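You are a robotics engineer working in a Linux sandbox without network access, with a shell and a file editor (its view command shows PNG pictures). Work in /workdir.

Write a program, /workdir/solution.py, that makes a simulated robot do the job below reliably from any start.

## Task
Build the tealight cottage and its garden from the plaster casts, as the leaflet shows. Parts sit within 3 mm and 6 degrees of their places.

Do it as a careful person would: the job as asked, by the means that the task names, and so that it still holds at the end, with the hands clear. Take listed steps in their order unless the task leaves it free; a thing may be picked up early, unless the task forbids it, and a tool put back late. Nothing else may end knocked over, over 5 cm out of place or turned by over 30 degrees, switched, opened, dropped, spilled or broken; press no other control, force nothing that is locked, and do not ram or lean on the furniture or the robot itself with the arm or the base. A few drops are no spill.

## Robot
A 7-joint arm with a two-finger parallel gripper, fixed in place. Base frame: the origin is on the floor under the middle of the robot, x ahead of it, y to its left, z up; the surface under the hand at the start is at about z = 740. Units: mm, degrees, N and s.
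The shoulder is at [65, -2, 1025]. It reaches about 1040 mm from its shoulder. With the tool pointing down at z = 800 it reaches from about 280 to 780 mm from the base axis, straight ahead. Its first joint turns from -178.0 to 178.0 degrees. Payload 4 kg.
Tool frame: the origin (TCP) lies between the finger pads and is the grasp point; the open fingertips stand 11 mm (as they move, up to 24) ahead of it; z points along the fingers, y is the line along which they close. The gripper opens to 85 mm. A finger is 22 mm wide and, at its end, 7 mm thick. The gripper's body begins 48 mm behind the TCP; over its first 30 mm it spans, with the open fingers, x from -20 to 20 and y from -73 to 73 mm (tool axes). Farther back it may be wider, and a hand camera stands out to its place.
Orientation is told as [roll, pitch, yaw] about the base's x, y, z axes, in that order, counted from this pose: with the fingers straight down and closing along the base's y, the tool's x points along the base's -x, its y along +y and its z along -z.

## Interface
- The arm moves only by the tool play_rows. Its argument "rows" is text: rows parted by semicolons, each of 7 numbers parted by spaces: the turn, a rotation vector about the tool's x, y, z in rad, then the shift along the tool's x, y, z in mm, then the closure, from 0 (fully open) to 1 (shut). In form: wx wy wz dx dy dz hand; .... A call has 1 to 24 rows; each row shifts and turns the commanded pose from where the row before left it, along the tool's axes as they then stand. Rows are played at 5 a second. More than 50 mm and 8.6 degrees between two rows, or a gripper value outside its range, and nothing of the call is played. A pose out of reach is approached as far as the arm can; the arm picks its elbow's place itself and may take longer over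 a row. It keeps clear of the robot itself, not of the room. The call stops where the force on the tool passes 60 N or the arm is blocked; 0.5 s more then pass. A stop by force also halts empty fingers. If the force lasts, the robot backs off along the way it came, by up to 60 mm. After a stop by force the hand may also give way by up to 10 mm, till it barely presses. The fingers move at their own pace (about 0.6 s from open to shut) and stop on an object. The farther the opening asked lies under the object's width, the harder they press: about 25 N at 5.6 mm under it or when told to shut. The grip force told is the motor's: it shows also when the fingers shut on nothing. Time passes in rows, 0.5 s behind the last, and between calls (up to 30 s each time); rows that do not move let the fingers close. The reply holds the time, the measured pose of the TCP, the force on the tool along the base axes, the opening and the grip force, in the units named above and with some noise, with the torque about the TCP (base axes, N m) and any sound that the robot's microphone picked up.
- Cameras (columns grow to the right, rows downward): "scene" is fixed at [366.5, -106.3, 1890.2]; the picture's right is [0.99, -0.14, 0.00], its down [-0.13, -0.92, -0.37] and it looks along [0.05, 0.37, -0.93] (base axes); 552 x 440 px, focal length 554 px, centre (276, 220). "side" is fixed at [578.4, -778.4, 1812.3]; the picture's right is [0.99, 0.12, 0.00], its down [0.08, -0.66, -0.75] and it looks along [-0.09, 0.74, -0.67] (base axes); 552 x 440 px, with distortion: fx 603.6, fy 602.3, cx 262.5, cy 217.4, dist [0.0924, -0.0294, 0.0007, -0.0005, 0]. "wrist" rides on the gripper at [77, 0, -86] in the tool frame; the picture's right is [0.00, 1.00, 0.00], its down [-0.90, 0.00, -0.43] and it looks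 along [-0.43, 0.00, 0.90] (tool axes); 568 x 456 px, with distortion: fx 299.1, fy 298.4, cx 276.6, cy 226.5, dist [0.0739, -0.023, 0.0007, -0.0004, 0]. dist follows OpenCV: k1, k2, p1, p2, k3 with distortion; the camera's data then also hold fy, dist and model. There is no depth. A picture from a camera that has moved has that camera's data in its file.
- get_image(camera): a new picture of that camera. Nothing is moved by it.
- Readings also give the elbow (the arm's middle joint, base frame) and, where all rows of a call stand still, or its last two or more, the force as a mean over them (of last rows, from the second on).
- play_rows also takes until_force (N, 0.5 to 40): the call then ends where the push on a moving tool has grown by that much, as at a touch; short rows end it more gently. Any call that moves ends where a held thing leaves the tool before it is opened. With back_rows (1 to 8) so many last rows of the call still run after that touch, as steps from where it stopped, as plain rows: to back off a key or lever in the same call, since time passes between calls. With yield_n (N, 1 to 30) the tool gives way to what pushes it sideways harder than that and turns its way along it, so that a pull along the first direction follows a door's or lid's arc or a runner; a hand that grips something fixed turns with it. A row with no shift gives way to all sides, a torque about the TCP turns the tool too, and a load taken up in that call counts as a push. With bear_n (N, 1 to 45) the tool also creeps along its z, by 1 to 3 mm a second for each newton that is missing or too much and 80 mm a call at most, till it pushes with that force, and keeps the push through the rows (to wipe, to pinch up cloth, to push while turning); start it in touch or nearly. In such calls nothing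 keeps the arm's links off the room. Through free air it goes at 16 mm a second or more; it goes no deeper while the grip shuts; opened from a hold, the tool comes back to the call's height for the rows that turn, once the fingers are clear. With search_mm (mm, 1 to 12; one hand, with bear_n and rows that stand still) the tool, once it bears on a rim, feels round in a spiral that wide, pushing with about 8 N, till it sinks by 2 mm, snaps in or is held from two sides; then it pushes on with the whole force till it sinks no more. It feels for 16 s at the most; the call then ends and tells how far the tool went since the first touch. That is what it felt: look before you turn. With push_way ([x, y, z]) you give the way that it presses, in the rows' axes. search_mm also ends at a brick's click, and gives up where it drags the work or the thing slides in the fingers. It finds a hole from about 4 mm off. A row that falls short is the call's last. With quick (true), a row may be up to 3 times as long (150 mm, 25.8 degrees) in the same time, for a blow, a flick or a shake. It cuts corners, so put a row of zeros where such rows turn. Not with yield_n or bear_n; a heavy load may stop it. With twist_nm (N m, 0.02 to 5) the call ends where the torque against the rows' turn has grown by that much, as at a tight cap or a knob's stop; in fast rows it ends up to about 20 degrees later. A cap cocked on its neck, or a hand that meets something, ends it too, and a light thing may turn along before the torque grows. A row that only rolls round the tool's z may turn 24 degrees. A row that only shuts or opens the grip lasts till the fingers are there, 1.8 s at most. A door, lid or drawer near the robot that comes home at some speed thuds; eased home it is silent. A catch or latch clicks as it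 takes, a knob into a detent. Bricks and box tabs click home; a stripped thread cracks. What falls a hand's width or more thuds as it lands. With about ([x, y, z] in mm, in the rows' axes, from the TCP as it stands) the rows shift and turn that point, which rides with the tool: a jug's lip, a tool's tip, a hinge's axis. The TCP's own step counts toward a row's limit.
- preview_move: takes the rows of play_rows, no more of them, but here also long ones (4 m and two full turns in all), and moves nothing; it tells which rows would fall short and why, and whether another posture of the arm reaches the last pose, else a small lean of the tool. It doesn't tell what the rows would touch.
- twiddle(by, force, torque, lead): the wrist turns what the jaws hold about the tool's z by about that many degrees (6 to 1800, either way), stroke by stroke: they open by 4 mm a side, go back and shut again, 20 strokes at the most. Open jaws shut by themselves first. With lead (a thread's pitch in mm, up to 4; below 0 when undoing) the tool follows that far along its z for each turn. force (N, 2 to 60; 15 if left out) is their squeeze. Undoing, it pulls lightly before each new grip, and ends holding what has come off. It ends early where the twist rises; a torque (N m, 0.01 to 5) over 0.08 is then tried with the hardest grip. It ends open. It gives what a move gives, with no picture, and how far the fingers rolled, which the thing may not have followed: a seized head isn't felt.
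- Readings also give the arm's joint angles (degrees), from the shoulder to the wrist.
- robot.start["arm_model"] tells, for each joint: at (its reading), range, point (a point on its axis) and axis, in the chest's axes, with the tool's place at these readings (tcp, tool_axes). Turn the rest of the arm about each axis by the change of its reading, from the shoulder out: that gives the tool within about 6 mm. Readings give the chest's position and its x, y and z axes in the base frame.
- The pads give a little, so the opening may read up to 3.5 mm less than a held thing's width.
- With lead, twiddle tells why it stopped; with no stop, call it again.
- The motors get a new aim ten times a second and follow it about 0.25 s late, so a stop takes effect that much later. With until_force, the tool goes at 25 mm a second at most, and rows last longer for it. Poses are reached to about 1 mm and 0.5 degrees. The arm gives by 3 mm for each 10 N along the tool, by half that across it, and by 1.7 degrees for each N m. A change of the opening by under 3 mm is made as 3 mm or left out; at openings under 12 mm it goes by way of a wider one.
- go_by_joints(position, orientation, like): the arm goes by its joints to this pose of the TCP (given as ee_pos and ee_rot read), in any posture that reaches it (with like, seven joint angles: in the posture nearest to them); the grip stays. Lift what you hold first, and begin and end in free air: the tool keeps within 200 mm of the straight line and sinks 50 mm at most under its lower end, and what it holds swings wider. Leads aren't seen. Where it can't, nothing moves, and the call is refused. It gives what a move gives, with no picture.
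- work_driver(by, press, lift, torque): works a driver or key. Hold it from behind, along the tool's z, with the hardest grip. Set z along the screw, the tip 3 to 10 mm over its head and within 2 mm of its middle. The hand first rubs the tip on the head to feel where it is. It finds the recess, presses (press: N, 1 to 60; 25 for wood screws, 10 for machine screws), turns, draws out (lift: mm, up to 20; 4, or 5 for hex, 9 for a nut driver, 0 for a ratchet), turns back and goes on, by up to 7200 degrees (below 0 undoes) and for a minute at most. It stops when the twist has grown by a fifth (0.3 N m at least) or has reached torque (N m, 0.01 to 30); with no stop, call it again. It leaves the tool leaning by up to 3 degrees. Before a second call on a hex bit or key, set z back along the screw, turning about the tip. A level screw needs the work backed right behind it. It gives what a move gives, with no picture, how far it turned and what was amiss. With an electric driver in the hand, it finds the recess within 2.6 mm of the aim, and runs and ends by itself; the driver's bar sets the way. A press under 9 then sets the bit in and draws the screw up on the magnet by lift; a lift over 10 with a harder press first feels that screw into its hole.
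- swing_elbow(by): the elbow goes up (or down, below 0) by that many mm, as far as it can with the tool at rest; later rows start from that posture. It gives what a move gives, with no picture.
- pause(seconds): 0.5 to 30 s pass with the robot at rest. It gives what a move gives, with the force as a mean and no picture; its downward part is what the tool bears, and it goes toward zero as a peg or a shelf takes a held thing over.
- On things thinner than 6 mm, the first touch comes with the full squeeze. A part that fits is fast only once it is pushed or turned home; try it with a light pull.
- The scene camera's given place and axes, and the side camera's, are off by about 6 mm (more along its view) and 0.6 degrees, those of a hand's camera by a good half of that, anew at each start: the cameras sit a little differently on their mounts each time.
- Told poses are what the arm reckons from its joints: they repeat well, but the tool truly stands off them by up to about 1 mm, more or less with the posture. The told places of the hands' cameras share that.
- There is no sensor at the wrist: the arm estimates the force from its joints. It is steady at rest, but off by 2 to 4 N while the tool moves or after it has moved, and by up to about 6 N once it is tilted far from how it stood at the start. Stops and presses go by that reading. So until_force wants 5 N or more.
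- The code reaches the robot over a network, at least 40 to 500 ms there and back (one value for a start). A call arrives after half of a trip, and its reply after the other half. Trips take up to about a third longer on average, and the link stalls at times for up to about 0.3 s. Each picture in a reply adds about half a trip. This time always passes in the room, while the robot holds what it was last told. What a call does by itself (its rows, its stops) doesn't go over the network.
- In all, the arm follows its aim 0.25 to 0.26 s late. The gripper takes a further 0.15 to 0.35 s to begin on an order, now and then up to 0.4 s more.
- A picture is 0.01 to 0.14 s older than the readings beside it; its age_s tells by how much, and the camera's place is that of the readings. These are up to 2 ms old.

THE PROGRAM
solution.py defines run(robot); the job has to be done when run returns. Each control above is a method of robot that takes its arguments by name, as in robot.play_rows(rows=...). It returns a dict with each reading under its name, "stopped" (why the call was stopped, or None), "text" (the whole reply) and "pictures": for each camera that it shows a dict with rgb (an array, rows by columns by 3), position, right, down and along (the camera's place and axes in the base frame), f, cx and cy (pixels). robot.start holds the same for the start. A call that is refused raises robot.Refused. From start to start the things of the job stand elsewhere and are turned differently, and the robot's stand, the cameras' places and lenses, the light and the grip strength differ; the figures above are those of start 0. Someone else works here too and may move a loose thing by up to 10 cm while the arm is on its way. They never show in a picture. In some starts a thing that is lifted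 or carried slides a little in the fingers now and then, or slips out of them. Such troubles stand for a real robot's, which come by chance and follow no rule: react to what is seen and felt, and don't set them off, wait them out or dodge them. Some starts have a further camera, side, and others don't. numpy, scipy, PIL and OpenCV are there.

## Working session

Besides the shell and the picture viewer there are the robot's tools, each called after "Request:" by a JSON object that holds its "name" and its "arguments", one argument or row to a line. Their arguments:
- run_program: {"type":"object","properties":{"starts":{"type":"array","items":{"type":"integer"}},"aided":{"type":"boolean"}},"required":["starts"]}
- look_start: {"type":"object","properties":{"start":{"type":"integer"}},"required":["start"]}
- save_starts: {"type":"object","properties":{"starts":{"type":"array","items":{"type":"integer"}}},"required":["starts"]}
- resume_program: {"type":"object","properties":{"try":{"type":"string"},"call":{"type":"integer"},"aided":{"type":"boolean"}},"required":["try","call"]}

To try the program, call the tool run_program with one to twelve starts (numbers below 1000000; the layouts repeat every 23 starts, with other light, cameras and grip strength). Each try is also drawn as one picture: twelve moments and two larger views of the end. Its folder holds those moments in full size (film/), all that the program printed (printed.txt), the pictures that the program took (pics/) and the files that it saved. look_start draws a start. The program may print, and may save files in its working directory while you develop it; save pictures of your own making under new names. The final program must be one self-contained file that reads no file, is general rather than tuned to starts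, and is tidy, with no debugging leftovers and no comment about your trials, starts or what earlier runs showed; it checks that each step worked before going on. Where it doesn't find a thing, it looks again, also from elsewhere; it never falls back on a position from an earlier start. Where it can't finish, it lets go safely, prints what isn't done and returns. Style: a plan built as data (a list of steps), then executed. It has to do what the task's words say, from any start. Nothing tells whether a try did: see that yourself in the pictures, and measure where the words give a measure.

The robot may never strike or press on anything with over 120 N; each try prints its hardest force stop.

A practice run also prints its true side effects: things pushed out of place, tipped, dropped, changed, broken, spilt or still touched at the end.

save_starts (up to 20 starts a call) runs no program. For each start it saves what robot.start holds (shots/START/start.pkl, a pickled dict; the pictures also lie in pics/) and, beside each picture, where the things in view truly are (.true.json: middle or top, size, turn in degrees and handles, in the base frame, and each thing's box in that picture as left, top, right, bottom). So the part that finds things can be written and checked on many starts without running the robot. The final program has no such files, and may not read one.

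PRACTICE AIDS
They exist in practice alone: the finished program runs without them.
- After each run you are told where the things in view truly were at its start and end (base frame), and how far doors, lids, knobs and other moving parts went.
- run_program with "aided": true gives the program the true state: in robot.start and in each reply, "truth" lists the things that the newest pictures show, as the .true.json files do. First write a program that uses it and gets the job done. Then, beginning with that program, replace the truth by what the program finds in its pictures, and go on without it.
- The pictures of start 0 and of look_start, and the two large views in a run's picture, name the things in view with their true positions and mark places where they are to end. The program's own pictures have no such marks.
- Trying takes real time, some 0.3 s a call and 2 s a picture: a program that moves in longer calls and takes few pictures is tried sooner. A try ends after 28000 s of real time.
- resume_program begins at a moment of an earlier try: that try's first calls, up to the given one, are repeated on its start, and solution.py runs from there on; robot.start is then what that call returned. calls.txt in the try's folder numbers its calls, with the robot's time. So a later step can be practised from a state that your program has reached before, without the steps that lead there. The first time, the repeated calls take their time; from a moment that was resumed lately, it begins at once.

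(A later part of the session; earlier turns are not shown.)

```bash
cd /workdir; cat src/g_build.py
```

```text
# ---------------------------------------------------------------- building

SURVEY_HEIGHT = 1050.0
SURVEY_RINGS = [[(350, 30), (640, 20)], [(420, 23), (700, 17)], [(290, 35), (500, 25), (680, 21)]]
ATTEMPTS = 4
GATE = 1.5
TOUCH = 6.0
EASY_MOVE, HARDEST_MOVE, REGRASP_COST = 3.0, 9.0, 1.5


class Builder:
    """Keeps track of what stands where, and carries out the steps of the plan."""

    def __init__(self, robot):
        self.robot, self.arm = robot, Arm(robot)
        self.outline = table_outline(View(robot.start["pictures"]["scene"]))
        self.rings = itertools.cycle(SURVEY_RINGS)
        self.calibrated = False
        self.base = self.rack = self.table = None
        self.loose, self.clutter = [], []
        self.built = {}
        self.held = self.grasp = self.taken_at = None

    # What stands where. Built parts are kept in the base's frame and the held part in the tool's.

    def standing(self):
        return {step.name: Thing(step.kind, self.base.T @ T) for step, T in self.built.items()}

    def things(self, without=None):
        fixed = [thing for thing in (self.base, self.rack) if thing]
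        return [t for t in fixed + list(self.standing().values()) + self.loose + self.clutter if t is not without]

    def room(self, without=None):
        return Room([TABLE_TOP] + self.things(without))

    def bodies(self, views, without=None):
        """What may hide edges in these pictures."""
        carried = [(self.held.shape, views[-1].tool @ self.held.T)] if self.held and without is not self.held else []
        return carried + [t.body for t in self.things(without) if t.kind and not (without and np.allclose(t.T, without.T))]

    def riders(self):
        return [(hand_shape(int(self.arm.opening)), np.eye(4))] + ([self.held.body] if self.held else [])

    # Getting about and looking

    def travel(self, goal):
        self.arm.move(route(self.arm, goal, self.riders(), self.room(), 0.6 if self.held else 1.0), rest=2)
        self.arm.raise_elbow()

    def rise(self):
        arm = self.arm
        stopped = arm.play(line(arm.pose, arm.within_reach(shift(z=SURVEY_HEIGHT - arm.pose[2, 3]) @ arm.pose)), rest=1)
        if stopped or arm.bend < 5:
            arm.unwind()

    def look_at(self, point, distance, earlier=()):
        """Takes a picture of a point, from a direction unlike those of the earlier pictures."""
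        arm, room, options = self.arm, self.room(), []
        azimuth, now = heading(point - arm.shoulder), arm.polar(arm.pose, arm.roll)[5]
        for side, tilt, twist in itertools.product((0, -20, 20), range(-60, 11, 10), range(-135, 136, 45)):
            T = arm.from_polar([azimuth, 0, 0, side, tilt, twist])
            sight = (T @ CAMERA_MOUNT)[:3, :3] @ unit([0, -0.1, 1])
            T = shift(*(point - distance * sight - (T @ CAMERA_MOUNT)[:3, 3])) @ T
            slant = np.degrees(np.arccos(-sight[2]))
            alike = sum(np.exp(-(np.linalg.norm(sight - unit(point - view.eye)) / 0.45) ** 2) for view in earlier)
            options.append((arm.strain(T) + ((slant - 20) / 18) ** 2 + 3 * alike + abs(side) / 60 + abs(twist - now) / 250, T))
        for cost, T in sorted(options, key=lambda option: option[0]):
            if np.isfinite(cost) and clear_way([T], self.riders(), room, TRAVEL_GAP) and not room.hides((T @ CAMERA_MOUNT)[:3, 3], point + 60 * UP):
                self.travel(T)
                return arm.look()
        raise Trouble("there is no place to look from")

    def look_round(self, point, distance, count):
        views = []
        for _ in range(count):
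            views.append(self.look_at(point, distance, views))
        return views

    def sweep(self):
        """Pictures from above the whole table, taken along rings round the robot; other rings each time."""
        arm, views = self.arm, []
        self.rise()
        for radius, step in next(self.rings):
            stops = [arm.from_polar([azimuth, radius, SURVEY_HEIGHT, 0, -25.5, 0]) for azimuth in range(-150, 151, step)]
            stops = [T for T in stops if cv2.pointPolygonTest(self.outline, (T @ CAMERA_MOUNT)[:2, 3].tolist(), True) > -90]
            if stops and np.linalg.norm((stops[-1] - arm.pose)[:3, 3]) < np.linalg.norm((stops[0] - arm.pose)[:3, 3]):
                stops.reverse()
            for T in stops:
                arm.move(arm.arc(arm.pose, T, arm.roll), rest=2)
                arm.raise_elbow()
                views.append(arm.look())
        return views

    def survey(self):
        """Lists all that stands on the table, and looks again while something is missing."""
        for _ in range(3):
            views = self.sweep()
            self.table = table_tint(views)
            try:
                self.place_base(views)
                self.take_stock(views)
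                return
            except Trouble as trouble:
                print(f"Looking again: {trouble}.")
        if not self.calibrated:
            raise Trouble("the base was not found")

    def place_base(self, views):
        """Finds the base. The first time, it also calibrates the hand camera on it."""
        if self.calibrated and self.base_shows(views, reaches=(3, 2)):
            return
        chart = Chart(views, self.table)
        found = chart.find([BASE])
        if not found:
            raise Trouble("the base was not found")
        guesses = [found[0].T, found[0].T @ BASE.twins[0]]
        self.base = Thing(BASE, max(guesses, key=lambda T: T[:3, 0] @ (self.base or found[0]).T[:3, 0]))
        self.rack, self.loose, self.clutter = None, [], chart.leaflet(self.arm.shoulder) + chart.clutter()
        if self.calibrated:
            return self.pin_down(self.base, self.look_round(self.base.centre, 300, 3))
        azimuth, radius = self.arm.polar(self.base.T)[:2]
        near = []
        for twist in (-135, -45, 45, 135):
            self.travel(self.arm.from_polar([azimuth, min(radius, 640), TABLE + 130, 0, 0, twist]))
            near.append(self.arm.look())
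        near.append(self.look_at(self.base.centre, 230, near))
        support, T, correction = calibrate(views, near, self.base.T)
        trace("calibrated", round(support, 2), offset(np.eye(4), correction).round(2))
        if support < 0.75:
            raise Lost(self.base)
        self.base.T, self.arm.correction, self.calibrated = T, correction, True
        for view in views:
            view.T = view.told @ correction

    def take_stock(self, views):
        """Finds the rack, the parts that are still needed, and the clutter."""
        chart = Chart(views, self.table)
        for thing in [self.base, *self.standing().values()]:
            chart.explain(thing)
        wanted = [step.kind for step in PLAN if step not in self.built]
        leaflet = chart.leaflet(self.arm.shoulder)
        self.rack, self.loose = next(iter(chart.find([RACK])), None), []
        self.clutter = leaflet + chart.clutter()
        if self.rack and set(wanted) & set(RACKED):
            close = self.look_round(self.rack.centre + 20 * UP, 270, 3)
            self.rack.T = locate(RACK, self.rack.T, close, [5, 5, 0, 0, 0, 4], reaches=(10, 6, 4, 2, 2))[1]
            self.loose = racked_parts(self.rack, close)
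        for thing in self.loose:
            chart.explain(thing)
        self.loose += chart.find(lacking(wanted, self.loose))
        self.clutter = leaflet + chart.clutter()
        trace("stock", len(self.clutter), [(t.kind.name, *t.centre[:2].round(), round(lean(t.T))) for t in self.loose])
        if lacking(wanted, self.loose):
            raise Trouble("no " + ", ".join(kind.name for kind in lacking(wanted, self.loose)) + " in sight")

    def pin_down(self, thing, views):
        """Refines a loose part's pose; where poses look alike from afar, it takes the one that fits best."""
        kind, others = thing.kind, self.bodies(views, thing)
        middle = shift(*kind.shape.centre)
        guesses = [thing.T] + [thing.T @ middle @ twin @ inv(middle) for twin in kind.twins]
        guesses = [shift(z=apply(thing.T, kind.shape.corners)[:, 2].min() - apply(T, kind.shape.corners)[:, 2].min()) @ T for T in guesses]
        step = np.degrees(3.5 / np.linalg.norm((apply(thing.T, kind.shape.corners) - thing.centre)[:, :2], axis=1).max())
        yaws = [0] if len(views) > 1 or kind.turns is ROUND and lean(thing.T) < 1 else step * np.arange(-2, 3)
        for reaches in ((7, 4, 2.5, 2), (14, 10, 7, 4, 2.5, 2)):
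            fits = [locate(kind, about(thing.centre, yaw * UP) @ T, views, [5, 5, 0.2, 0.1, 0.1, 8], others, reaches)
                    for T in guesses for yaw in yaws]
            support, T = max(fits, key=lambda fit: fit[0])
            trace("pin", kind.name, np.reshape([f[0] for f in fits], (len(guesses), -1)).max(1), offset(thing.T, T).round(1), show=(views[-1], kind.shape, T, others))
            if support > 0.6:
                thing.T = T
                return
        raise Lost(thing)

    # Choosing what to do

    def source(self, thing, room):
        poses = [thing.T @ turn(z=angle) for angle in thing.kind.turns]
        return Station(self.arm, room, poses, 40 * UP, 45, (2, 4, 7, 10, 14, 18), STILL if thing.kind in RACKED else thing.shape.centre)

    def target(self, step, room):
        place = self.base.T @ step.place
        poses = [place @ turn(z=angle) for angle in step.kind.turns]
        return Station(self.arm, room, poses, (step.depth + 15) * place[:3, 2], 25, (1.5, 3, 4.5, 6, 8))

    def free_spot(self, thing, room):
        """A bare spot on the table within easy reach, as near to a thing as may be."""
        azimuth, options = self.arm.polar(thing.T)[0], []
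        for turned, radius in itertools.product(range(-90, 91, 4), range(380, 641, 20)):
            spot = self.arm.from_polar([azimuth + turned, radius, TABLE, 0, 0, 0])[:3, 3]
            free = min([cv2.pointPolygonTest(self.outline, spot[:2].tolist(), True)]
                       + [-cv2.pointPolygonTest(foot, spot[:2].tolist(), True) for foot in room.feet])
            short = max(thing.shape.radius + 55 - free, 0)
            options.append((short / 10 + np.linalg.norm(spot - thing.centre) / 250 + abs(radius - 520) / 150, tuple(spot)))
        return shift(*min(options)[1])

    def free_slots(self, kind):
        """The poses in which a part of this kind could stand in the rack."""
        slots = [self.rack.T @ slot for slot in SLOTS] if self.rack and kind in RACKED else []
        return [T @ turn(z=angle) for T in slots for angle in kind.turns
                if all(np.linalg.norm((thing.centre - T[:3, 3])[:2]) > 25 for thing in self.loose)]

    def next_move(self, thing, step):
        """A move straight to the part's place, or else one to a spot where it can be grasped better."""
        kind, room = thing.kind, self.room(thing)
        source, target = self.source(thing, room), self.target(step, room)
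        direct = best_move(kind, source, target, HARDEST_MOVE)
        best = (direct.cost if direct else 2 * HARDEST_MOVE, direct, True)
        if best[0] > EASY_MOVE:
            spot = self.free_spot(thing, room)
            for yaw in range(0, 360, 360 if kind.turns is ROUND else 45):
                bench = self.source(Thing(kind, spot @ turn(z=yaw)), room)
                onward = best_move(kind, bench, target, min(best[0] - REGRASP_COST, HARDEST_MOVE))
                first = onward and best_move(kind, source, bench, min(best[0] - REGRASP_COST - onward.cost, HARDEST_MOVE))
                if first:
                    best = (first.cost + onward.cost + REGRASP_COST, first, False)
        return best

    # Taking and setting

    def hover(self, thing, tool):
        """The tool drawn back from a grasp till it is above the part."""
        rise = apply(thing.T, thing.shape.corners)[:, 2].max() + 12 - apply(tool, hand_shape(40).corners)[:, 2].min()
        return self.arm.within_reach(tool @ shift(z=-max(rise / -tool[2, 2], 35)))

    def take(self, thing, step):
        """Looks closely at a part, grasps and lifts it. Returns the move that it was grasped for."""
        arm, views = self.arm, []
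        for _ in range(4):
            _, move, final = self.next_move(thing, step)
            if not move:
                raise Trouble("no grasp suits it")
            above = self.hover(thing, move.source @ move.grasp.tool)
            if views and np.linalg.norm(offset(arm.pose, above)) < 14:
                break
            if abs(arm.opening - move.grasp.opening) > 3:
                arm.jaws(move.grasp.opening)
            self.travel(above)
            views.append(arm.look())
            self.pin_down(thing, views)
        grasp, tool = move.grasp, move.source @ move.grasp.tool
        thing.T = likest(thing.kind, thing.T, move.source)
        trace("grasp", final, round(move.cost, 1), grasp.width, "lean", round(180 - lean(tool)), round(180 - lean(move.target @ grasp.tool)), "tips", round(lean(move.source)), round(lean(move.target)))
        if abs(arm.opening - grasp.opening) > 3:
            arm.jaws(grasp.opening)
        arm.move(line(arm.pose, self.hover(thing, tool)), rest=0)
        arm.move(line(arm.pose, tool, 5), until_force=TOUCH + 3)
        if np.linalg.norm(offset(tool, arm.pose)[:3]) > 0.8:
            arm.move([arm.nearest(tool, [grasp.contact], [1], tool[:3, 2])])
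        views.append(arm.look())
        support, T = locate(thing.kind, thing.T, views[-1:], [1, 1, 0.2, 0.1, 0.1, 1], self.bodies(views, thing), (4, 2.5, 2))
        trace("between", round(support, 2), offset(thing.T, T).round(2), offset(tool, arm.pose).round(2), show=(views[-1], thing.shape, T, ()))
        if support < 0.4:
            raise Lost(thing)
        inside = inv(arm.pose) @ T
        arm.jaws(0)
        trace("opening", arm.opening, arm.force)
        if abs(arm.opening + 1 - grasp.width) > 4:
            raise Trouble("the fingers did not close on it as expected")
        slip = offset(np.eye(4), inside @ grasp.tool) * (1, 0, 1, 0, 1, 0)
        self.loose.remove(thing)
        self.held, self.grasp, self.taken_at = Thing(thing.kind, nudge(slip) @ inv(grasp.tool)), grasp, tool
        arm.move(line(arm.pose, shift(z=30) @ arm.pose, 10), rest=2)
        self.check_hold(arm.look())
        return move, final

    def check_hold(self, view):
        """Measures how the part sits between the fingers, and returns its pose in the tool's frame.

        It may have slid along the fingers, or downward as the tool stood at some time since the grasp.
        """
        held, others = self.held, self.bodies([view], self.held)
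        if self.arm.opening < self.grasp.width - 4:
            raise Trouble("the part has slipped out of the fingers")
        angles = [0] + [np.degrees(np.arctan2(-T[2, 0], -T[2, 2])) for T in (self.taken_at, view.tool)]
        ways = [view.tool[:3, :3] @ spin((0, angle, 0)) @ UP for angle in np.linspace(min(angles), max(angles), int(np.ptp(angles) / 5) + 1)]
        expected, best, moved = slide(view, held.shape, view.tool @ held.T, ways, others)
        if best > max(1.8 * expected, expected + 0.12):
            held.T = shift(*moved @ view.tool[:3, :3]) @ held.T
            trace("SLID", (moved @ view.tool[:3, :3]).round(1), np.round(angles))
        axes = view.tool @ shift(*self.grasp.contact)
        support, T = locate(held.kind, view.tool @ held.T, [view], [0.3, 0.3, 0.2, 0.3, 0.2, 0.3], others, (4, 2.5, 2, 2), axes)
        trace("hold", round(support, 2), offset(axes, T @ inv(view.tool @ held.T) @ axes), "%.2f %.2f" % (expected, best), (moved @ view.tool[:3, :3]).round(1), show=(view, held.shape, T, others))
        if support < 0.4 or best < 0.16:
            raise Trouble("the part is not in the hand as expected")
        return inv(view.tool) @ T

    def base_shows(self, views, reaches=(6, 3, 2, 2)):
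        """Whether the base shows where it was last seen; if so, its pose is brought up to date."""
        support, T = locate(BASE, self.base.T, views, [2, 2, 0.7, 0.15, 0.15, 1], self.bodies(views, self.base), reaches)
        trace("base", round(support, 2), offset(self.base.T, T).round(2))
        if support > 0.5:
            self.base.T = T
        return support > 0.5

    def sight(self, step, turned):
        """Looks at the held part and its place. Returns the tool's pose that seats it."""
        view = self.arm.look()
        hold = self.check_hold(view)
        if not self.base_shows([view]):
            raise Lost(self.base)
        place = self.base.T @ step.place
        if step.guides:
            tops, moves = [], []
            for name in step.guides:
                guide = self.standing()[name]
                support, T = locate(guide.kind, guide.T, [view], [0.4, 0.4, 0.1, 0.2, 0.2, 0.7], self.bodies([view], guide), (3, 2, 2))
                top = (0, 0, guide.shape.corners[:, 2].max() - 7)
                nominal = apply(self.base.T @ STEPS[name].place, top)
                tops.append(nominal)
                moves.append((apply(T, top) - nominal) * (1, 1, 0))
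                trace("guide", name, round(support, 2), (moves[-1] @ self.base.T[:3, :3]).round(2), show=(view, guide.shape, T, self.bodies([view], guide)))
            between = tops[-1] - tops[0]
            yaw = wrap(heading(between + moves[-1] - moves[0]) - heading(between))
            place = shift(*np.mean(moves, axis=0)) @ pose(place[:3, 3], spin((0, 0, yaw)) @ place[:3, :3])
        return place @ turned @ inv(hold)

    def insert(self, step, move):
        """Carries the held part to its place and lets it down into it."""
        arm, way = self.arm, (self.base.T @ step.place)[:3, 2]
        turned = inv(self.base.T @ step.place) @ move.target
        self.travel(shift(*way * (step.depth + 15)) @ move.target @ inv(self.held.T))
        corners = step.kind.shape.corners
        low, high = corners[corners[:, 2] < 1].min(0), corners[corners[:, 2] < 1].max(0)
        outline = [(x, y, z) for z in (0, step.depth) for x in (low[0], high[0]) for y in (low[1], high[1])]
        tipped = np.tan(np.radians(lean(turned)))
        weights, drop = np.repeat([1, 0.15], 4), max(step.depth - 2 / max(tipped, 0.01), 0)
        near_enough = drop + np.clip(step.depth - 4.5, 1.5, 7)
        for attempt in range(4):
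            for looks in range(6):
                seat, points = self.sight(step, turned), apply(self.held.T, outline)
                gate = shift(*way * (step.depth + GATE)) @ seat
                miss = (apply(arm.pose, points[:4]) - apply(gate, points[:4])).mean(0)
                trace("miss", (miss @ self.base.T[:3, :3]).round(2), offset(gate, arm.pose)[3:].round(2), "stray %.2f" % stray(arm.pose, gate, points, weights, way))
                aim = arm.nearest(gate, points, weights, way)
                now, best = (stray(T, gate, points, weights, way) for T in (arm.pose, aim))
                if abs(miss @ way) < 1.1 and now < max(best + 0.06, 0.2 + 0.03 * looks):
                    break
                arm.move(line(arm.pose, shift(*way * 2) @ aim, 6) + [shift(*way) @ aim, aim], rest=2)
            start, left = arm.pose, (arm.pose[:3, 3] - seat[:3, 3]) @ way - drop
            depths = np.r_[np.arange(1, min(left, 4.3), 1.0), np.arange(6, left, 4), left]
            stopped = arm.play([shift(*-way * depth) @ start for depth in depths], rest=1, until_force=TOUCH)
            miss = (apply(arm.pose, points[:4]) - apply(seat, points[:4])).mean(0)
            trace("pressed", stopped, arm.force, miss @ self.base.T[:3, :3], "depth", step.depth)
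            if miss @ way < near_enough:
                return
            arm.move(line(arm.pose, shift(*way * (step.depth + GATE + 2 - miss @ way)) @ arm.pose, 6), rest=2)
        raise Trouble("it does not go in")

    def set_down(self, target):
        """Stands the held part on the table."""
        arm, kind = self.arm, self.held.kind
        self.travel(shift(z=24) @ target @ inv(self.held.T))
        with contextlib.suppress(Trouble):
            self.check_hold(arm.look())
        tool = target @ inv(self.held.T)
        arm.move(line(arm.pose, shift(z=14) @ tool, 6))
        arm.play([shift(z=z) @ tool for z in np.r_[12:4:-2, 4:-1.1:-0.7]], rest=1, until_force=TOUCH)
        self.let_go()
        return Thing(kind, target)

    def let_go(self):
        """Opens the hand and draws it back."""
        arm = self.arm
        thing = Thing(self.held.kind, arm.pose @ self.held.T)
        arm.jaws(self.grasp.opening)
        self.held = None
        arm.move(line(arm.pose, self.hover(thing, arm.pose), 15), rest=2)

    def verify(self, step, views):
        """Whether a part shows in its place."""
        place = Thing(step.kind, self.base.T @ step.place)
        support, T = locate(step.kind, place.T, views, [1.5, 1.5, 1.5, 1.5, 1.5, 2], self.bodies(views, place), (5, 3, 2, 2))
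        miss = offset(place.T, T)
        trace("verify", step.name, round(support, 2), miss.round(2), show=(views[-1], place.shape, T, self.bodies(views, place)))
        return support > 0.45 and np.linalg.norm(miss[:3]) < 2.5 and np.linalg.norm(miss[3:]) < 5

    def carry_out(self, step):
        for _ in range(4):
            options = [(self.next_move(thing, step)[0], n) for n, thing in enumerate(self.loose) if thing.kind is step.kind]
            if not options:
                raise Trouble("no such part was found")
            move, final = self.take(self.loose[min(options)[1]], step)
            if final:
                self.insert(step, move)
                self.let_go()
                views = [self.arm.look()]
                if not (self.base_shows(views) and self.verify(step, views)):
                    raise Trouble("it does not sit in its place")
                self.built[step] = step.place
                return
            self.loose.append(self.set_down(move.target))
        raise Trouble("no grasp suits it")

    def free_hand(self):
        """Sets down whatever the hand still holds, and leaves it open."""
        arm = self.arm
        arm.play([], rest=3)
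        if self.held and arm.opening > self.grasp.width - 4:
            arm.play(line(arm.pose, shift(z=30) @ arm.pose, 10))
            part = Thing(self.held.kind, arm.pose @ self.held.T)
            room = self.room()
            spot = self.free_spot(part, room)
            poses = [spot @ turn(z=yaw) @ rest for rest in part.kind.rests for yaw in range(0, 360, 30)]
            choices = [Station(arm, room, options, 40 * UP, 45).suit(self.grasp)[1] for options in (self.free_slots(part.kind), poses[:12], poses) if options]
            self.set_down(next(T for T in choices if T is not None))
        self.held = None
        arm.jaws(60)

    def see_through(self, step):
        """Carries out a step; after a mishap it takes stock anew and tries again."""
        for _ in range(ATTEMPTS):
            try:
                return self.carry_out(step)
            except Trouble as trouble:
                print(f"{step.name}: {trouble}.")
                trace("TROUBLE", trouble)
            self.free_hand()
            self.survey()
        raise Trouble(f"the {step.name} could not be set")

    def inspect(self):
        """Looks the cottage over. Returns the steps whose parts show to be out of place, and counts them as undone."""
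        views = self.look_round(self.base.centre + 50 * UP, 280, 4)
        if not self.base_shows(views):
            self.survey()
            views = self.look_round(self.base.centre + 50 * UP, 280, 4)
        faulty = []
        for step, thing in zip(list(self.built), self.standing().values()):
            shown = sum(view.edges_of(*thing.body, self.bodies([view], thing))[3].sum() for view in views)
            trace("shown", step.name, round(shown))
            if shown > 60 and not self.verify(step, views):
                faulty.append(step)
        for step in faulty:
            del self.built[step]
        return faulty

    def retire(self):
        """Frees the hand and lifts it clear of the work."""
        self.free_hand()
        self.rise()


class Lost(Trouble):
    """A thing is not where it was last seen."""

    def __init__(self, thing):
        super().__init__(f"the {thing.kind.name} is not where it was")
        self.thing = thing


def likest(kind, T, other):
    """Of the poses in which a part looks the same, the one nearest to another pose."""
    return min((T @ turn(z=angle) for angle in kind.turns), key=lambda same: np.linalg.norm(offset(same, other)[3:]))


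def lacking(kinds, things):
    return list((Counter(kinds) - Counter(thing.kind for thing in things)).elements())


def run(robot):
    builder = Builder(robot)
    try:
        builder.survey()
        for step in PLAN:
            builder.see_through(step)
        for step in builder.inspect():
            builder.see_through(step)
    except Trouble as trouble:
        print(f"Stopping: {trouble}.")
    builder.retire()
    undone = [step.name for step in PLAN if step not in builder.built]
    print("Not done: " + ", ".join(undone) + "." if undone else "The cottage and its garden are built.")
```

```bash
cd /workdir; cat src/c_kit.py src/f_plan.py
```

```text
# ---------------------------------------------------------------- the kit and the plan

TABLE = 740.0
ROUND = tuple(range(0, 360, 15))

# A way to hold a part: the axis along which the jaws close, the part's width there, the outline of
# the faces that the pads meet (in the other two axes), spots on them to aim at, and a cost.
Grip = namedtuple("Grip", "axis width face spots cost")


def patch(u, v):
    (u0, u1), (v0, v1) = span(u), span(v)
    return [(u0, v0), (u1, v0), (u1, v1), (u0, v1)]


class Kind:
    """A sort of thing.

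    `tint` is its colour beside the table's, `turns` are the turns about its z that leave it the same,
    and `twins` are poses with the same outline, which only a close look tells apart.
    """

    def __init__(self, name, solids, tint, turns=(0, 180), twins=(), grips=(), step=2.0):
        self.name, self.shape, self.tint = name, Shape(solids, step), np.array(tint)
        self.turns, self.twins, self.grips = turns, twins, grips

    @cached_property
    def rests(self):
        """The different ways in which it can lie on a level top, the upright one first."""
        if not self.grips:
            return [np.eye(4)]
        corners = self.shape.corners
        volumes = [s.hull.volume for s in self.shape.material]
        weight = np.average([s.points.mean(0) for s in self.shape.material], axis=0, weights=volumes)
        hull, found = Solid(corners), {}
        for plane in sorted(hull.planes, key=lambda p: p[2]):
            down, height = plane[:3], -(plane[:3] @ weight + plane[3])
            if hull.depth(weight + height * down) > -1e-3 and (down[2] < -0.99 or height < 2.2 * np.ptp(corners, axis=0).min()):
                T = pose(rotation=Rotation.align_vectors([-UP], [down])[0].as_matrix())
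                T[:3, 3] = -apply(T, self.shape.centre)
                T[2, 3] = -apply(T, corners)[:, 2].min() + T[2, 3]
                found.setdefault((round(height / 1.5), round(down[2] * 3)), T)
        return list(found.values())


def wall(name, length):
    return Kind(name, [box(length, 6.85, (0, 55.4))], (-0.43, 0.0, 0.2), grips=[
        Grip(1, 6.85, patch(length, (0, 55.4)), [(0, 46), (-14, 46), (14, 46), (-length / 2 + 9, 28), (length / 2 - 9, 28)], 0.0),
        Grip(0, length, patch(6.85, (0, 55.4)), [(0, 42), (0, 28)], 1.5),
        Grip(2, 55.4, patch(length, 6.85), [(0, 0), (-length / 4, 0), (length / 4, 0)], 2.0)])


def both_sides(solid):
    return [solid, solid.moved(turn(z=180))]


BASE = Kind("base", [box(200, 162, (0, 16)), lathe([(19.6, 10.2), (19.6, 16)], 0, 23, sides=36, hole=True)]
            + [box((x - 9.3, x + 9.3), (y - 9.3, y + 9.3), (7.2, 16), hole=True) for x in (-48, 48) for y in (-9, 55)]
            + [lathe([(11.5, 8.2), (11.5, 16)], x, -33, hole=True) for x in (-78, 78)]
            + [box((x - 28.45, x + 28.45), (-70.85, -63.15), (8.2, 16), hole=True) for x in (-44, 44)],
            (-0.69, 0.3, 0.0), turns=(0,), twins=[turn(z=180)])
SLOTS = [shift(0, y, 8) for y in range(-100, 101, 40)]
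RACK = Kind("rack", [box(100, 244, (2, 18))] + [box(100, (y - 4.6, y + 4.6), (8, 18), hole=True) for y in range(-100, 101, 40)],
            (-0.4, 0.0, -0.5), step=3.0)
TEALIGHT = Kind("tealight", [lathe([(19.1, 0), (19.1, 16.5)], sides=36), lathe([(2.4, 16.5), (4.6, 23.4), (0, 34)], sides=12)],
                (-0.31, 0.0, 0.33), turns=ROUND, step=3.0, grips=[Grip(1, 38.2, patch(9, (0, 16.5)), [(0, 12)], 0.0)])
POST = Kind("post", [box(17.8, 17.8, (0, 64.6)), box((5, 8.9), 8.2, (0, 64.6), hole=True), box(8.2, (5, 8.9), (0, 64.6), hole=True),
                     lathe([(2.9, 64.6), (2.9, 69.3), (1.75, 72)], sides=12)],
            (-0.4, 0.0, -0.6), turns=(0,), twins=[turn(z=a) for a in (90, 180, 270)], step=1.5,
            grips=[Grip(axis, 17.8, patch(17.8, (0, 64.6)), [(0, 52), (0, 43), (0, 33)], 0.0) for axis in (0, 1)])
SIDE_WALL, DOOR_WALL, WINDOW_WALL = wall("side wall", 52.7), wall("door wall", 84.5), wall("window wall", 84.5)
GABLE = Kind("gable", [prism([(-46, 0), (46, 0), (46, 7.5), (8.5, 36.7), (-8.5, 36.7), (-46, 7.5)], 18),
                       lathe([(2.95, 36.7), (2.95, 56), (1.77, 59)], sides=12)]
             + both_sides(prism([(46, 0), (46, 7.5), (50.3, 12.6), (53.1, 10.2), (51.5, 0)], 18)), (-0.44, 0.0, 0.05),
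             grips=[Grip(0, 18, [(-46, 0), (46, 0), (46, 7.5), (8.5, 36.7), (-8.5, 36.7), (-46, 7.5)], [(0, 22)], 0.0),
                    Grip(2, 36.7, patch(18, (4, 8.5)), [(0, 14)], 2.0)])
RIDGE = Kind("ridge", [box(123.6, 15.7, (0, 11.4))] + both_sides(lathe([(3.7, 0), (3.7, 11.4)], 48, sides=16, hole=True)),
             (-0.37, -0.03, -0.4), grips=[Grip(1, 15.7, patch(123.6, (0, 11.4)), [(0, 7)], 0.0),
                                        Grip(2, 11.4, patch(80, 15.7), [(0, 0)], 1.0)])
DORMER = [(-14, 9.5), (-3.3, 22.3), (12.5, 9.5)]
SLAB = Kind("slab", [box(123.5, 46, (4, 9.5)),
                     Solid([(x, y, z) for x in (-11, 11) for y, z in DORMER] + [(0, 0.2, 27), (0, 22.2, 9.5)])]
            + both_sides(box((32.5, 37.5), 35, (0, 4))), (-1.16, -0.24, -0.25), turns=(0,), twins=[turn(z=180)],
            grips=[Grip(0, 22, DORMER, [(-2, 15)], 0.0), Grip(1, 46, patch(123.5, (4, 9.5)), [(0, 7)], 0.5)])
POT = Kind("chimney pot", [lathe([(7.45, 0), (7.45, 19.3)]), lathe([(9, 19.3), (9, 23.9)]),
                           lathe([(3.55, 0), (3.55, 19.3)], sides=16, hole=True), lathe([(3.55, 19.3), (3.55, 23.9)], sides=16, hole=True)],
           (-0.8, -0.12, -0.7), turns=ROUND, grips=[Grip(1, 18, patch(6, (19.3, 23.9)), [(0, 21.6)], 0.0)])
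FENCE = Kind("fence", [box(56, 7, (0, 11))]
             + [Solid([(x + u, y, z) for u, z in [(-3.45, 11), (3.45, 11), (3.45, 28), (0, 32), (-3.45, 28)] for y in (-3, 3)])
                for x in range(-24, 25, 12)], (-0.35, 0.0, 0.2), step=1.5,
             grips=[Grip(1, 6, patch(56, (12, 29)), [(0, 22)], 0.0), Grip(0, 55, patch(6, (12, 28)), [(0, 22)], 0.5)])
FIR = Kind("fir", [lathe([(10.9, 0), (10.9, 17.7)]), lathe([(12.2, 17.7), (15.2, 19.6), (10.3, 30.2)]),
                   lathe([(10.3, 30.2), (12.4, 32.2), (7.2, 42.5)]), lathe([(7.2, 42.5), (9, 44.5), (0, 60)])],
           (-0.32, 0.35, -0.9), turns=ROUND, grips=[Grip(1, 30.4, patch(7, (17.6, 21.6)), [(0, 19.6)], 0.0)])
RACKED = [FENCE, SIDE_WALL, DOOR_WALL, WINDOW_WALL]
PARTS = [TEALIGHT, POST, GABLE, RIDGE, SLAB, POT, FIR] + RACKED


class Step:
    """One part to set: its place in the base's frame, how far it slides in along its own z, and the
    earlier steps whose parts carry or guide it."""

    def __init__(self, name, kind, place, depth, guides=()):
        self.name, self.kind, self.place, self.depth, self.guides = name, kind, place, depth, guides


ROOF = shift(0, -46, 79.5) @ turn(x=38) @ shift(0, 23.9, -4)
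PLAN = [
    Step("tealight", TEALIGHT, flat(0, 23, 10.2, 0), 5.8),
    Step("front left post", POST, flat(-48, -9, 7.2, 0), 8.8),
    Step("front right post", POST, flat(48, -9, 7.2, 90), 8.8),
    Step("back right post", POST, flat(48, 55, 7.2, 180), 8.8),
    Step("back left post", POST, flat(-48, 55, 7.2, 270), 8.8),
    Step("window wall", WINDOW_WALL, flat(0, 55, 16, 0), 56, ("back left post", "back right post")),
    Step("left wall", SIDE_WALL, flat(-48, 23, 16, 90), 56, ("front left post", "back left post")),
    Step("right wall", SIDE_WALL, flat(48, 23, 16, 90), 56, ("front right post", "back right post")),
    Step("door wall", DOOR_WALL, flat(0, -9, 16, 0), 56, ("front left post", "front right post")),
    Step("left gable", GABLE, flat(-48, 23, 72, 0), 7.2, ("front left post", "back left post")),
    Step("right gable", GABLE, flat(48, 23, 72, 0), 7.2, ("front right post", "back right post")),
    Step("ridge", RIDGE, flat(0, 23, 108.7, 0), 22.3, ("left gable", "right gable")),
    Step("back slab", SLAB, flat(0, 23, 0, 180) @ ROOF, 7, ("left gable", "right gable")),
    Step("front slab", SLAB, flat(0, 23, 0, 0) @ ROOF, 7, ("left gable", "right gable")),
    Step("left chimney pot", POT, flat(-48, 23, 120.2, 0), 11, ("left gable",)),
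    Step("right chimney pot", POT, flat(48, 23, 120.2, 0), 11, ("right gable",)),
    Step("left fence", FENCE, flat(-44, -67, 8.2, 0), 7.8),
    Step("right fence", FENCE, flat(44, -67, 8.2, 0), 7.8),
    Step("left fir", FIR, flat(-78, -33, 8.2, 0), 7.8),
    Step("right fir", FIR, flat(78, -33, 8.2, 0), 7.8),
]
STEPS = {step.name: step for step in PLAN}
# ---------------------------------------------------------------- choosing grasps and ways

LEAST_GAP, EASY_GAP, TRAVEL_GAP = 1.0, 6.0, 12.0
JAW_PLAY = 12
TABLE_TOP = Thing(None, np.eye(4), Shape([box(4000, 4000, (0, TABLE))]))


def blocks(shape, T):
    return [(apply(T, s.points), s.planes[:, :3] @ T[:3, :3].T, s.ways @ T[:3, :3].T) for s in shape.material]


def separation(a, b, sweep, enough):
    """At least how far apart two convex blocks stay while the first one is swept along."""
    def along(axes):
        pa, pb, moved = a[0] @ axes.T, b[0] @ axes.T, axes @ sweep
        return np.maximum(pb.min(0) - pa.max(0) - np.maximum(moved, 0), pa.min(0) + np.minimum(moved, 0) - pb.max(0)).max()

    apart = along(np.vstack([a[1], b[1]]))
    if apart < enough:
        axes = np.cross(np.vstack([a[2], unit(sweep)])[:, None], np.vstack([a[2], b[2]])).reshape(-1, 3)
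        apart = max(apart, along(unit(np.vstack([axes, b[0].mean(0) - a[0].mean(0)]))))
    return apart


class Room:
    """Things that a moving body has to keep clear of."""

    def __init__(self, things):
        self.things = things
        self.blocks = [block for thing in things for block in blocks(*thing.body)]
        self.low = np.array([block[0].min(0) for block in self.blocks])
        self.high = np.array([block[0].max(0) for block in self.blocks])

    def gap(self, shape, T, sweep=STILL, enough=EASY_GAP):
        least = enough
        for block in blocks(shape, T):
            low, high = block[0].min(0) + np.minimum(sweep, 0), block[0].max(0) + np.maximum(sweep, 0)
            for k in np.flatnonzero(((self.low < high + least) & (self.high > low - least)).all(axis=1)):
                least = min(least, separation(block, self.blocks[k], sweep, least))
                if least < LEAST_GAP:
                    return least
        return least

    @cached_property
    def feet(self):
        """The things' outlines as seen from above."""
        return [cv2.convexHull(apply(t.T, t.shape.corners)[:, :2].astype(np.float32)) for t in self.things if t is not TABLE_TOP]

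    def hides(self, eye, point):
        return any(t.shape.hides(apply(inv(t.T), eye), apply(inv(t.T), [point]))[0] for t in self.things)


class Grasp:
    """The tool's pose in a part's frame, the part's width there, and the middle of the contact (tool frame)."""

    def __init__(self, kind, tool, width, contact, cost=0.0):
        self.kind, self.tool, self.width, self.contact, self.cost = kind, tool, width, contact, cost
        self.opening = int(min(width + JAW_PLAY, WIDEST))

    @cached_property
    def fits(self):
        """Whether the hand gets round the part without touching it."""
        part = Room([Thing(self.kind, np.eye(4))])
        return all(part.gap(hand_shape(o), self.tool, -80 * self.tool[:3, 2], 2.0) >= LEAST_GAP
                   for o in (self.opening, int(self.width + 4)))


@lru_cache(maxsize=None)
def grasps(kind):
    """Many ways to lay the pads on a part; those with a small or lopsided contact cost more."""
    found = []
    for grip in kind.grips:
        if grip.width > WIDEST - 6:
            continue
        closing, plane = np.eye(3)[grip.axis], np.delete(np.eye(3), grip.axis, axis=0)
        face, pad, family = np.float32(grip.face), pad_outline(grip.width), []
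        for angle, (rank, spot), deep, aside in itertools.product(
                np.radians(np.arange(0, 360, 10)), enumerate(grip.spots), (1, 2.5, 4, 5.5, 7.5, 10, 14), (0, -4, 4, -8, 8)):
            ahead, across = np.array([np.sin(angle), np.cos(angle)]), np.array([np.cos(angle), -np.sin(angle)])
            origin = spot + ahead * (deep - fingertips(grip.width)) + across * aside
            area, overlap = cv2.intersectConvexConvex(np.float32(origin + pad @ [across, ahead]), face)
            if area > 10:
                family.append((min(area, 380), origin, ahead @ plane, overlap.reshape(-1, 2).mean(0),
                               0.25 * rank + 0.02 * abs(aside) + 0.01 * abs(deep - 9)))
        most = max(member[0] for member in family)
        for (area, origin, z, middle, cost), side in itertools.product(family, (1, -1)):
            if area > 0.3 * most:
                tool = pose(origin @ plane, np.array([np.cross(side * closing, z), side * closing, z]).T)
                found.append(Grasp(kind, tool, grip.width, apply(inv(tool), middle @ plane),
                                   grip.cost + cost + 3 * (1 - area / most) ** 1.5))
    return found


class Station:
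    """Where a part is taken or left: its poses there (any will do), the way it is drawn out, and what stands around.

    The tool may lean by about `easy_lean` degrees before that costs much. At the end of the arm's
    reach, the part itself may be tipped toward the robot by one of `tips`, about its point `pivot`.
    """

    def __init__(self, arm, room, poses, lift, easy_lean, tips=(), pivot=STILL):
        self.arm, self.room, self.lift, self.easy_lean = arm, room, lift, easy_lean
        outward = (poses[0][:3, 3] - arm.shoulder) * (1, 1, 0)
        tips = [0, *tips] if np.linalg.norm(outward) > arm.upper + arm.fore - 60 and len(poses) <= 4 else [0]
        self.poses = np.array([about(apply(T, pivot), tip * np.cross(unit(outward), UP)) @ T for tip in tips for T in poses])
        self.costs = np.repeat([tip and 0.8 + 0.25 * tip for tip in tips], len(poses))

    def estimate(self, tools):
        """Costs by reach and lean alone, for each of some grasps (rows) and each of the poses (columns)."""
        T = self.poses[None] @ tools[:, None]
        leaning = np.degrees(np.arccos(np.clip(-T[..., 2, 2], -1, 1)))
        cost = self.costs + self.arm.strain(T) + (leaning / self.easy_lean) ** 2
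        return np.where((leaning < 62) & (self.arm.posture(shift(*self.lift) @ T).slack > 5), cost, np.inf)

    def choose(self, grasp, estimates, limit=np.inf):
        """The cheapest pose at which the hand has room with this grasp, and its cost."""
        best = (limit, None)
        for k in np.argsort(estimates):
            if estimates[k] >= best[0]:
                break
            T = self.poses[k] @ grasp.tool
            gap = self.room.gap(hand_shape(int(grasp.width)), T, self.lift)
            if gap >= LEAST_GAP:
                gap = self.room.gap(hand_shape(grasp.opening), T, -70 * T[:3, 2], gap)
            if gap >= LEAST_GAP:
                blind = self.room.hides((T @ CAMERA_MOUNT)[:3, 3], apply(self.poses[k], grasp.kind.shape.centre) + 0.2 * self.lift)
                cost = estimates[k] + 1.2 * (1 - gap / EASY_GAP) ** 2 + 1.5 * blind
                if cost < best[0]:
                    best = (cost, self.poses[k])
        return best

    def suit(self, grasp):
        return self.choose(grasp, self.estimate(grasp.tool[None])[0])


Move = namedtuple("Move", "cost grasp source target")


def best_move(kind, source, target, limit):
    """The cheapest grasp that serves at both stations, or None if all cost more than the limit."""
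    options = grasps(kind)
    tools = np.array([grasp.tool for grasp in options])
    here, there = source.estimate(tools), target.estimate(tools)
    bounds = here.min(1) + there.min(1) + [grasp.cost for grasp in options]
    best = None
    for n in np.argsort(bounds):
        grasp = options[n]
        if bounds[n] >= limit - 0.1:
            break
        if grasp.fits:
            end_cost, end = target.choose(grasp, there[n], limit - grasp.cost - here[n].min())
            start_cost, start = source.choose(grasp, here[n], limit - grasp.cost - end_cost) if end is not None else (0, None)
            if start is not None:
                limit = grasp.cost + start_cost + end_cost
                best = Move(limit, grasp, start, end)
    return best


def clear_way(path, bodies, room, margin):
    """Whether bodies that ride on the tool keep a margin all along a path."""
    return all(room.gap(shape, a @ T, b[:3, 3] - a[:3, 3], margin) >= margin
               for a, b in zip(path, path[1:] + path[-1:]) for shape, T in bodies)


def route(arm, goal, bodies, room, pace):
    """The lowest way from the tool's pose to a goal: up, round the robot, and down.

    A long way also stays above any loose thing, which may have been moved since it was seen.
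    """
    start = arm.pose
    if np.linalg.norm((goal - start)[:2, 3]) > 60:
        room = Room(room.things + [Thing(None, shift(z=LOOSE_HEIGHT - TRAVEL_GAP / 2), TABLE_TOP.shape)])
    for level in min(start[2, 3], goal[2, 3]) + np.r_[0:120:20, 120:400:35]:
        a, b = (arm.within_reach(shift(z=level - T[2, 3]) @ T) if level > T[2, 3] else T for T in (start, goal))
        arc = [arm.within_reach(T) for T in arm.arc(a, b, arm.roll, pace)]
        if clear_way([a] + arc, bodies, room, TRAVEL_GAP):
            return line(start, a, 30 * pace) + arc + line(arc[-1], goal, 30 * pace)
    raise Trouble("there is no clear way")
```

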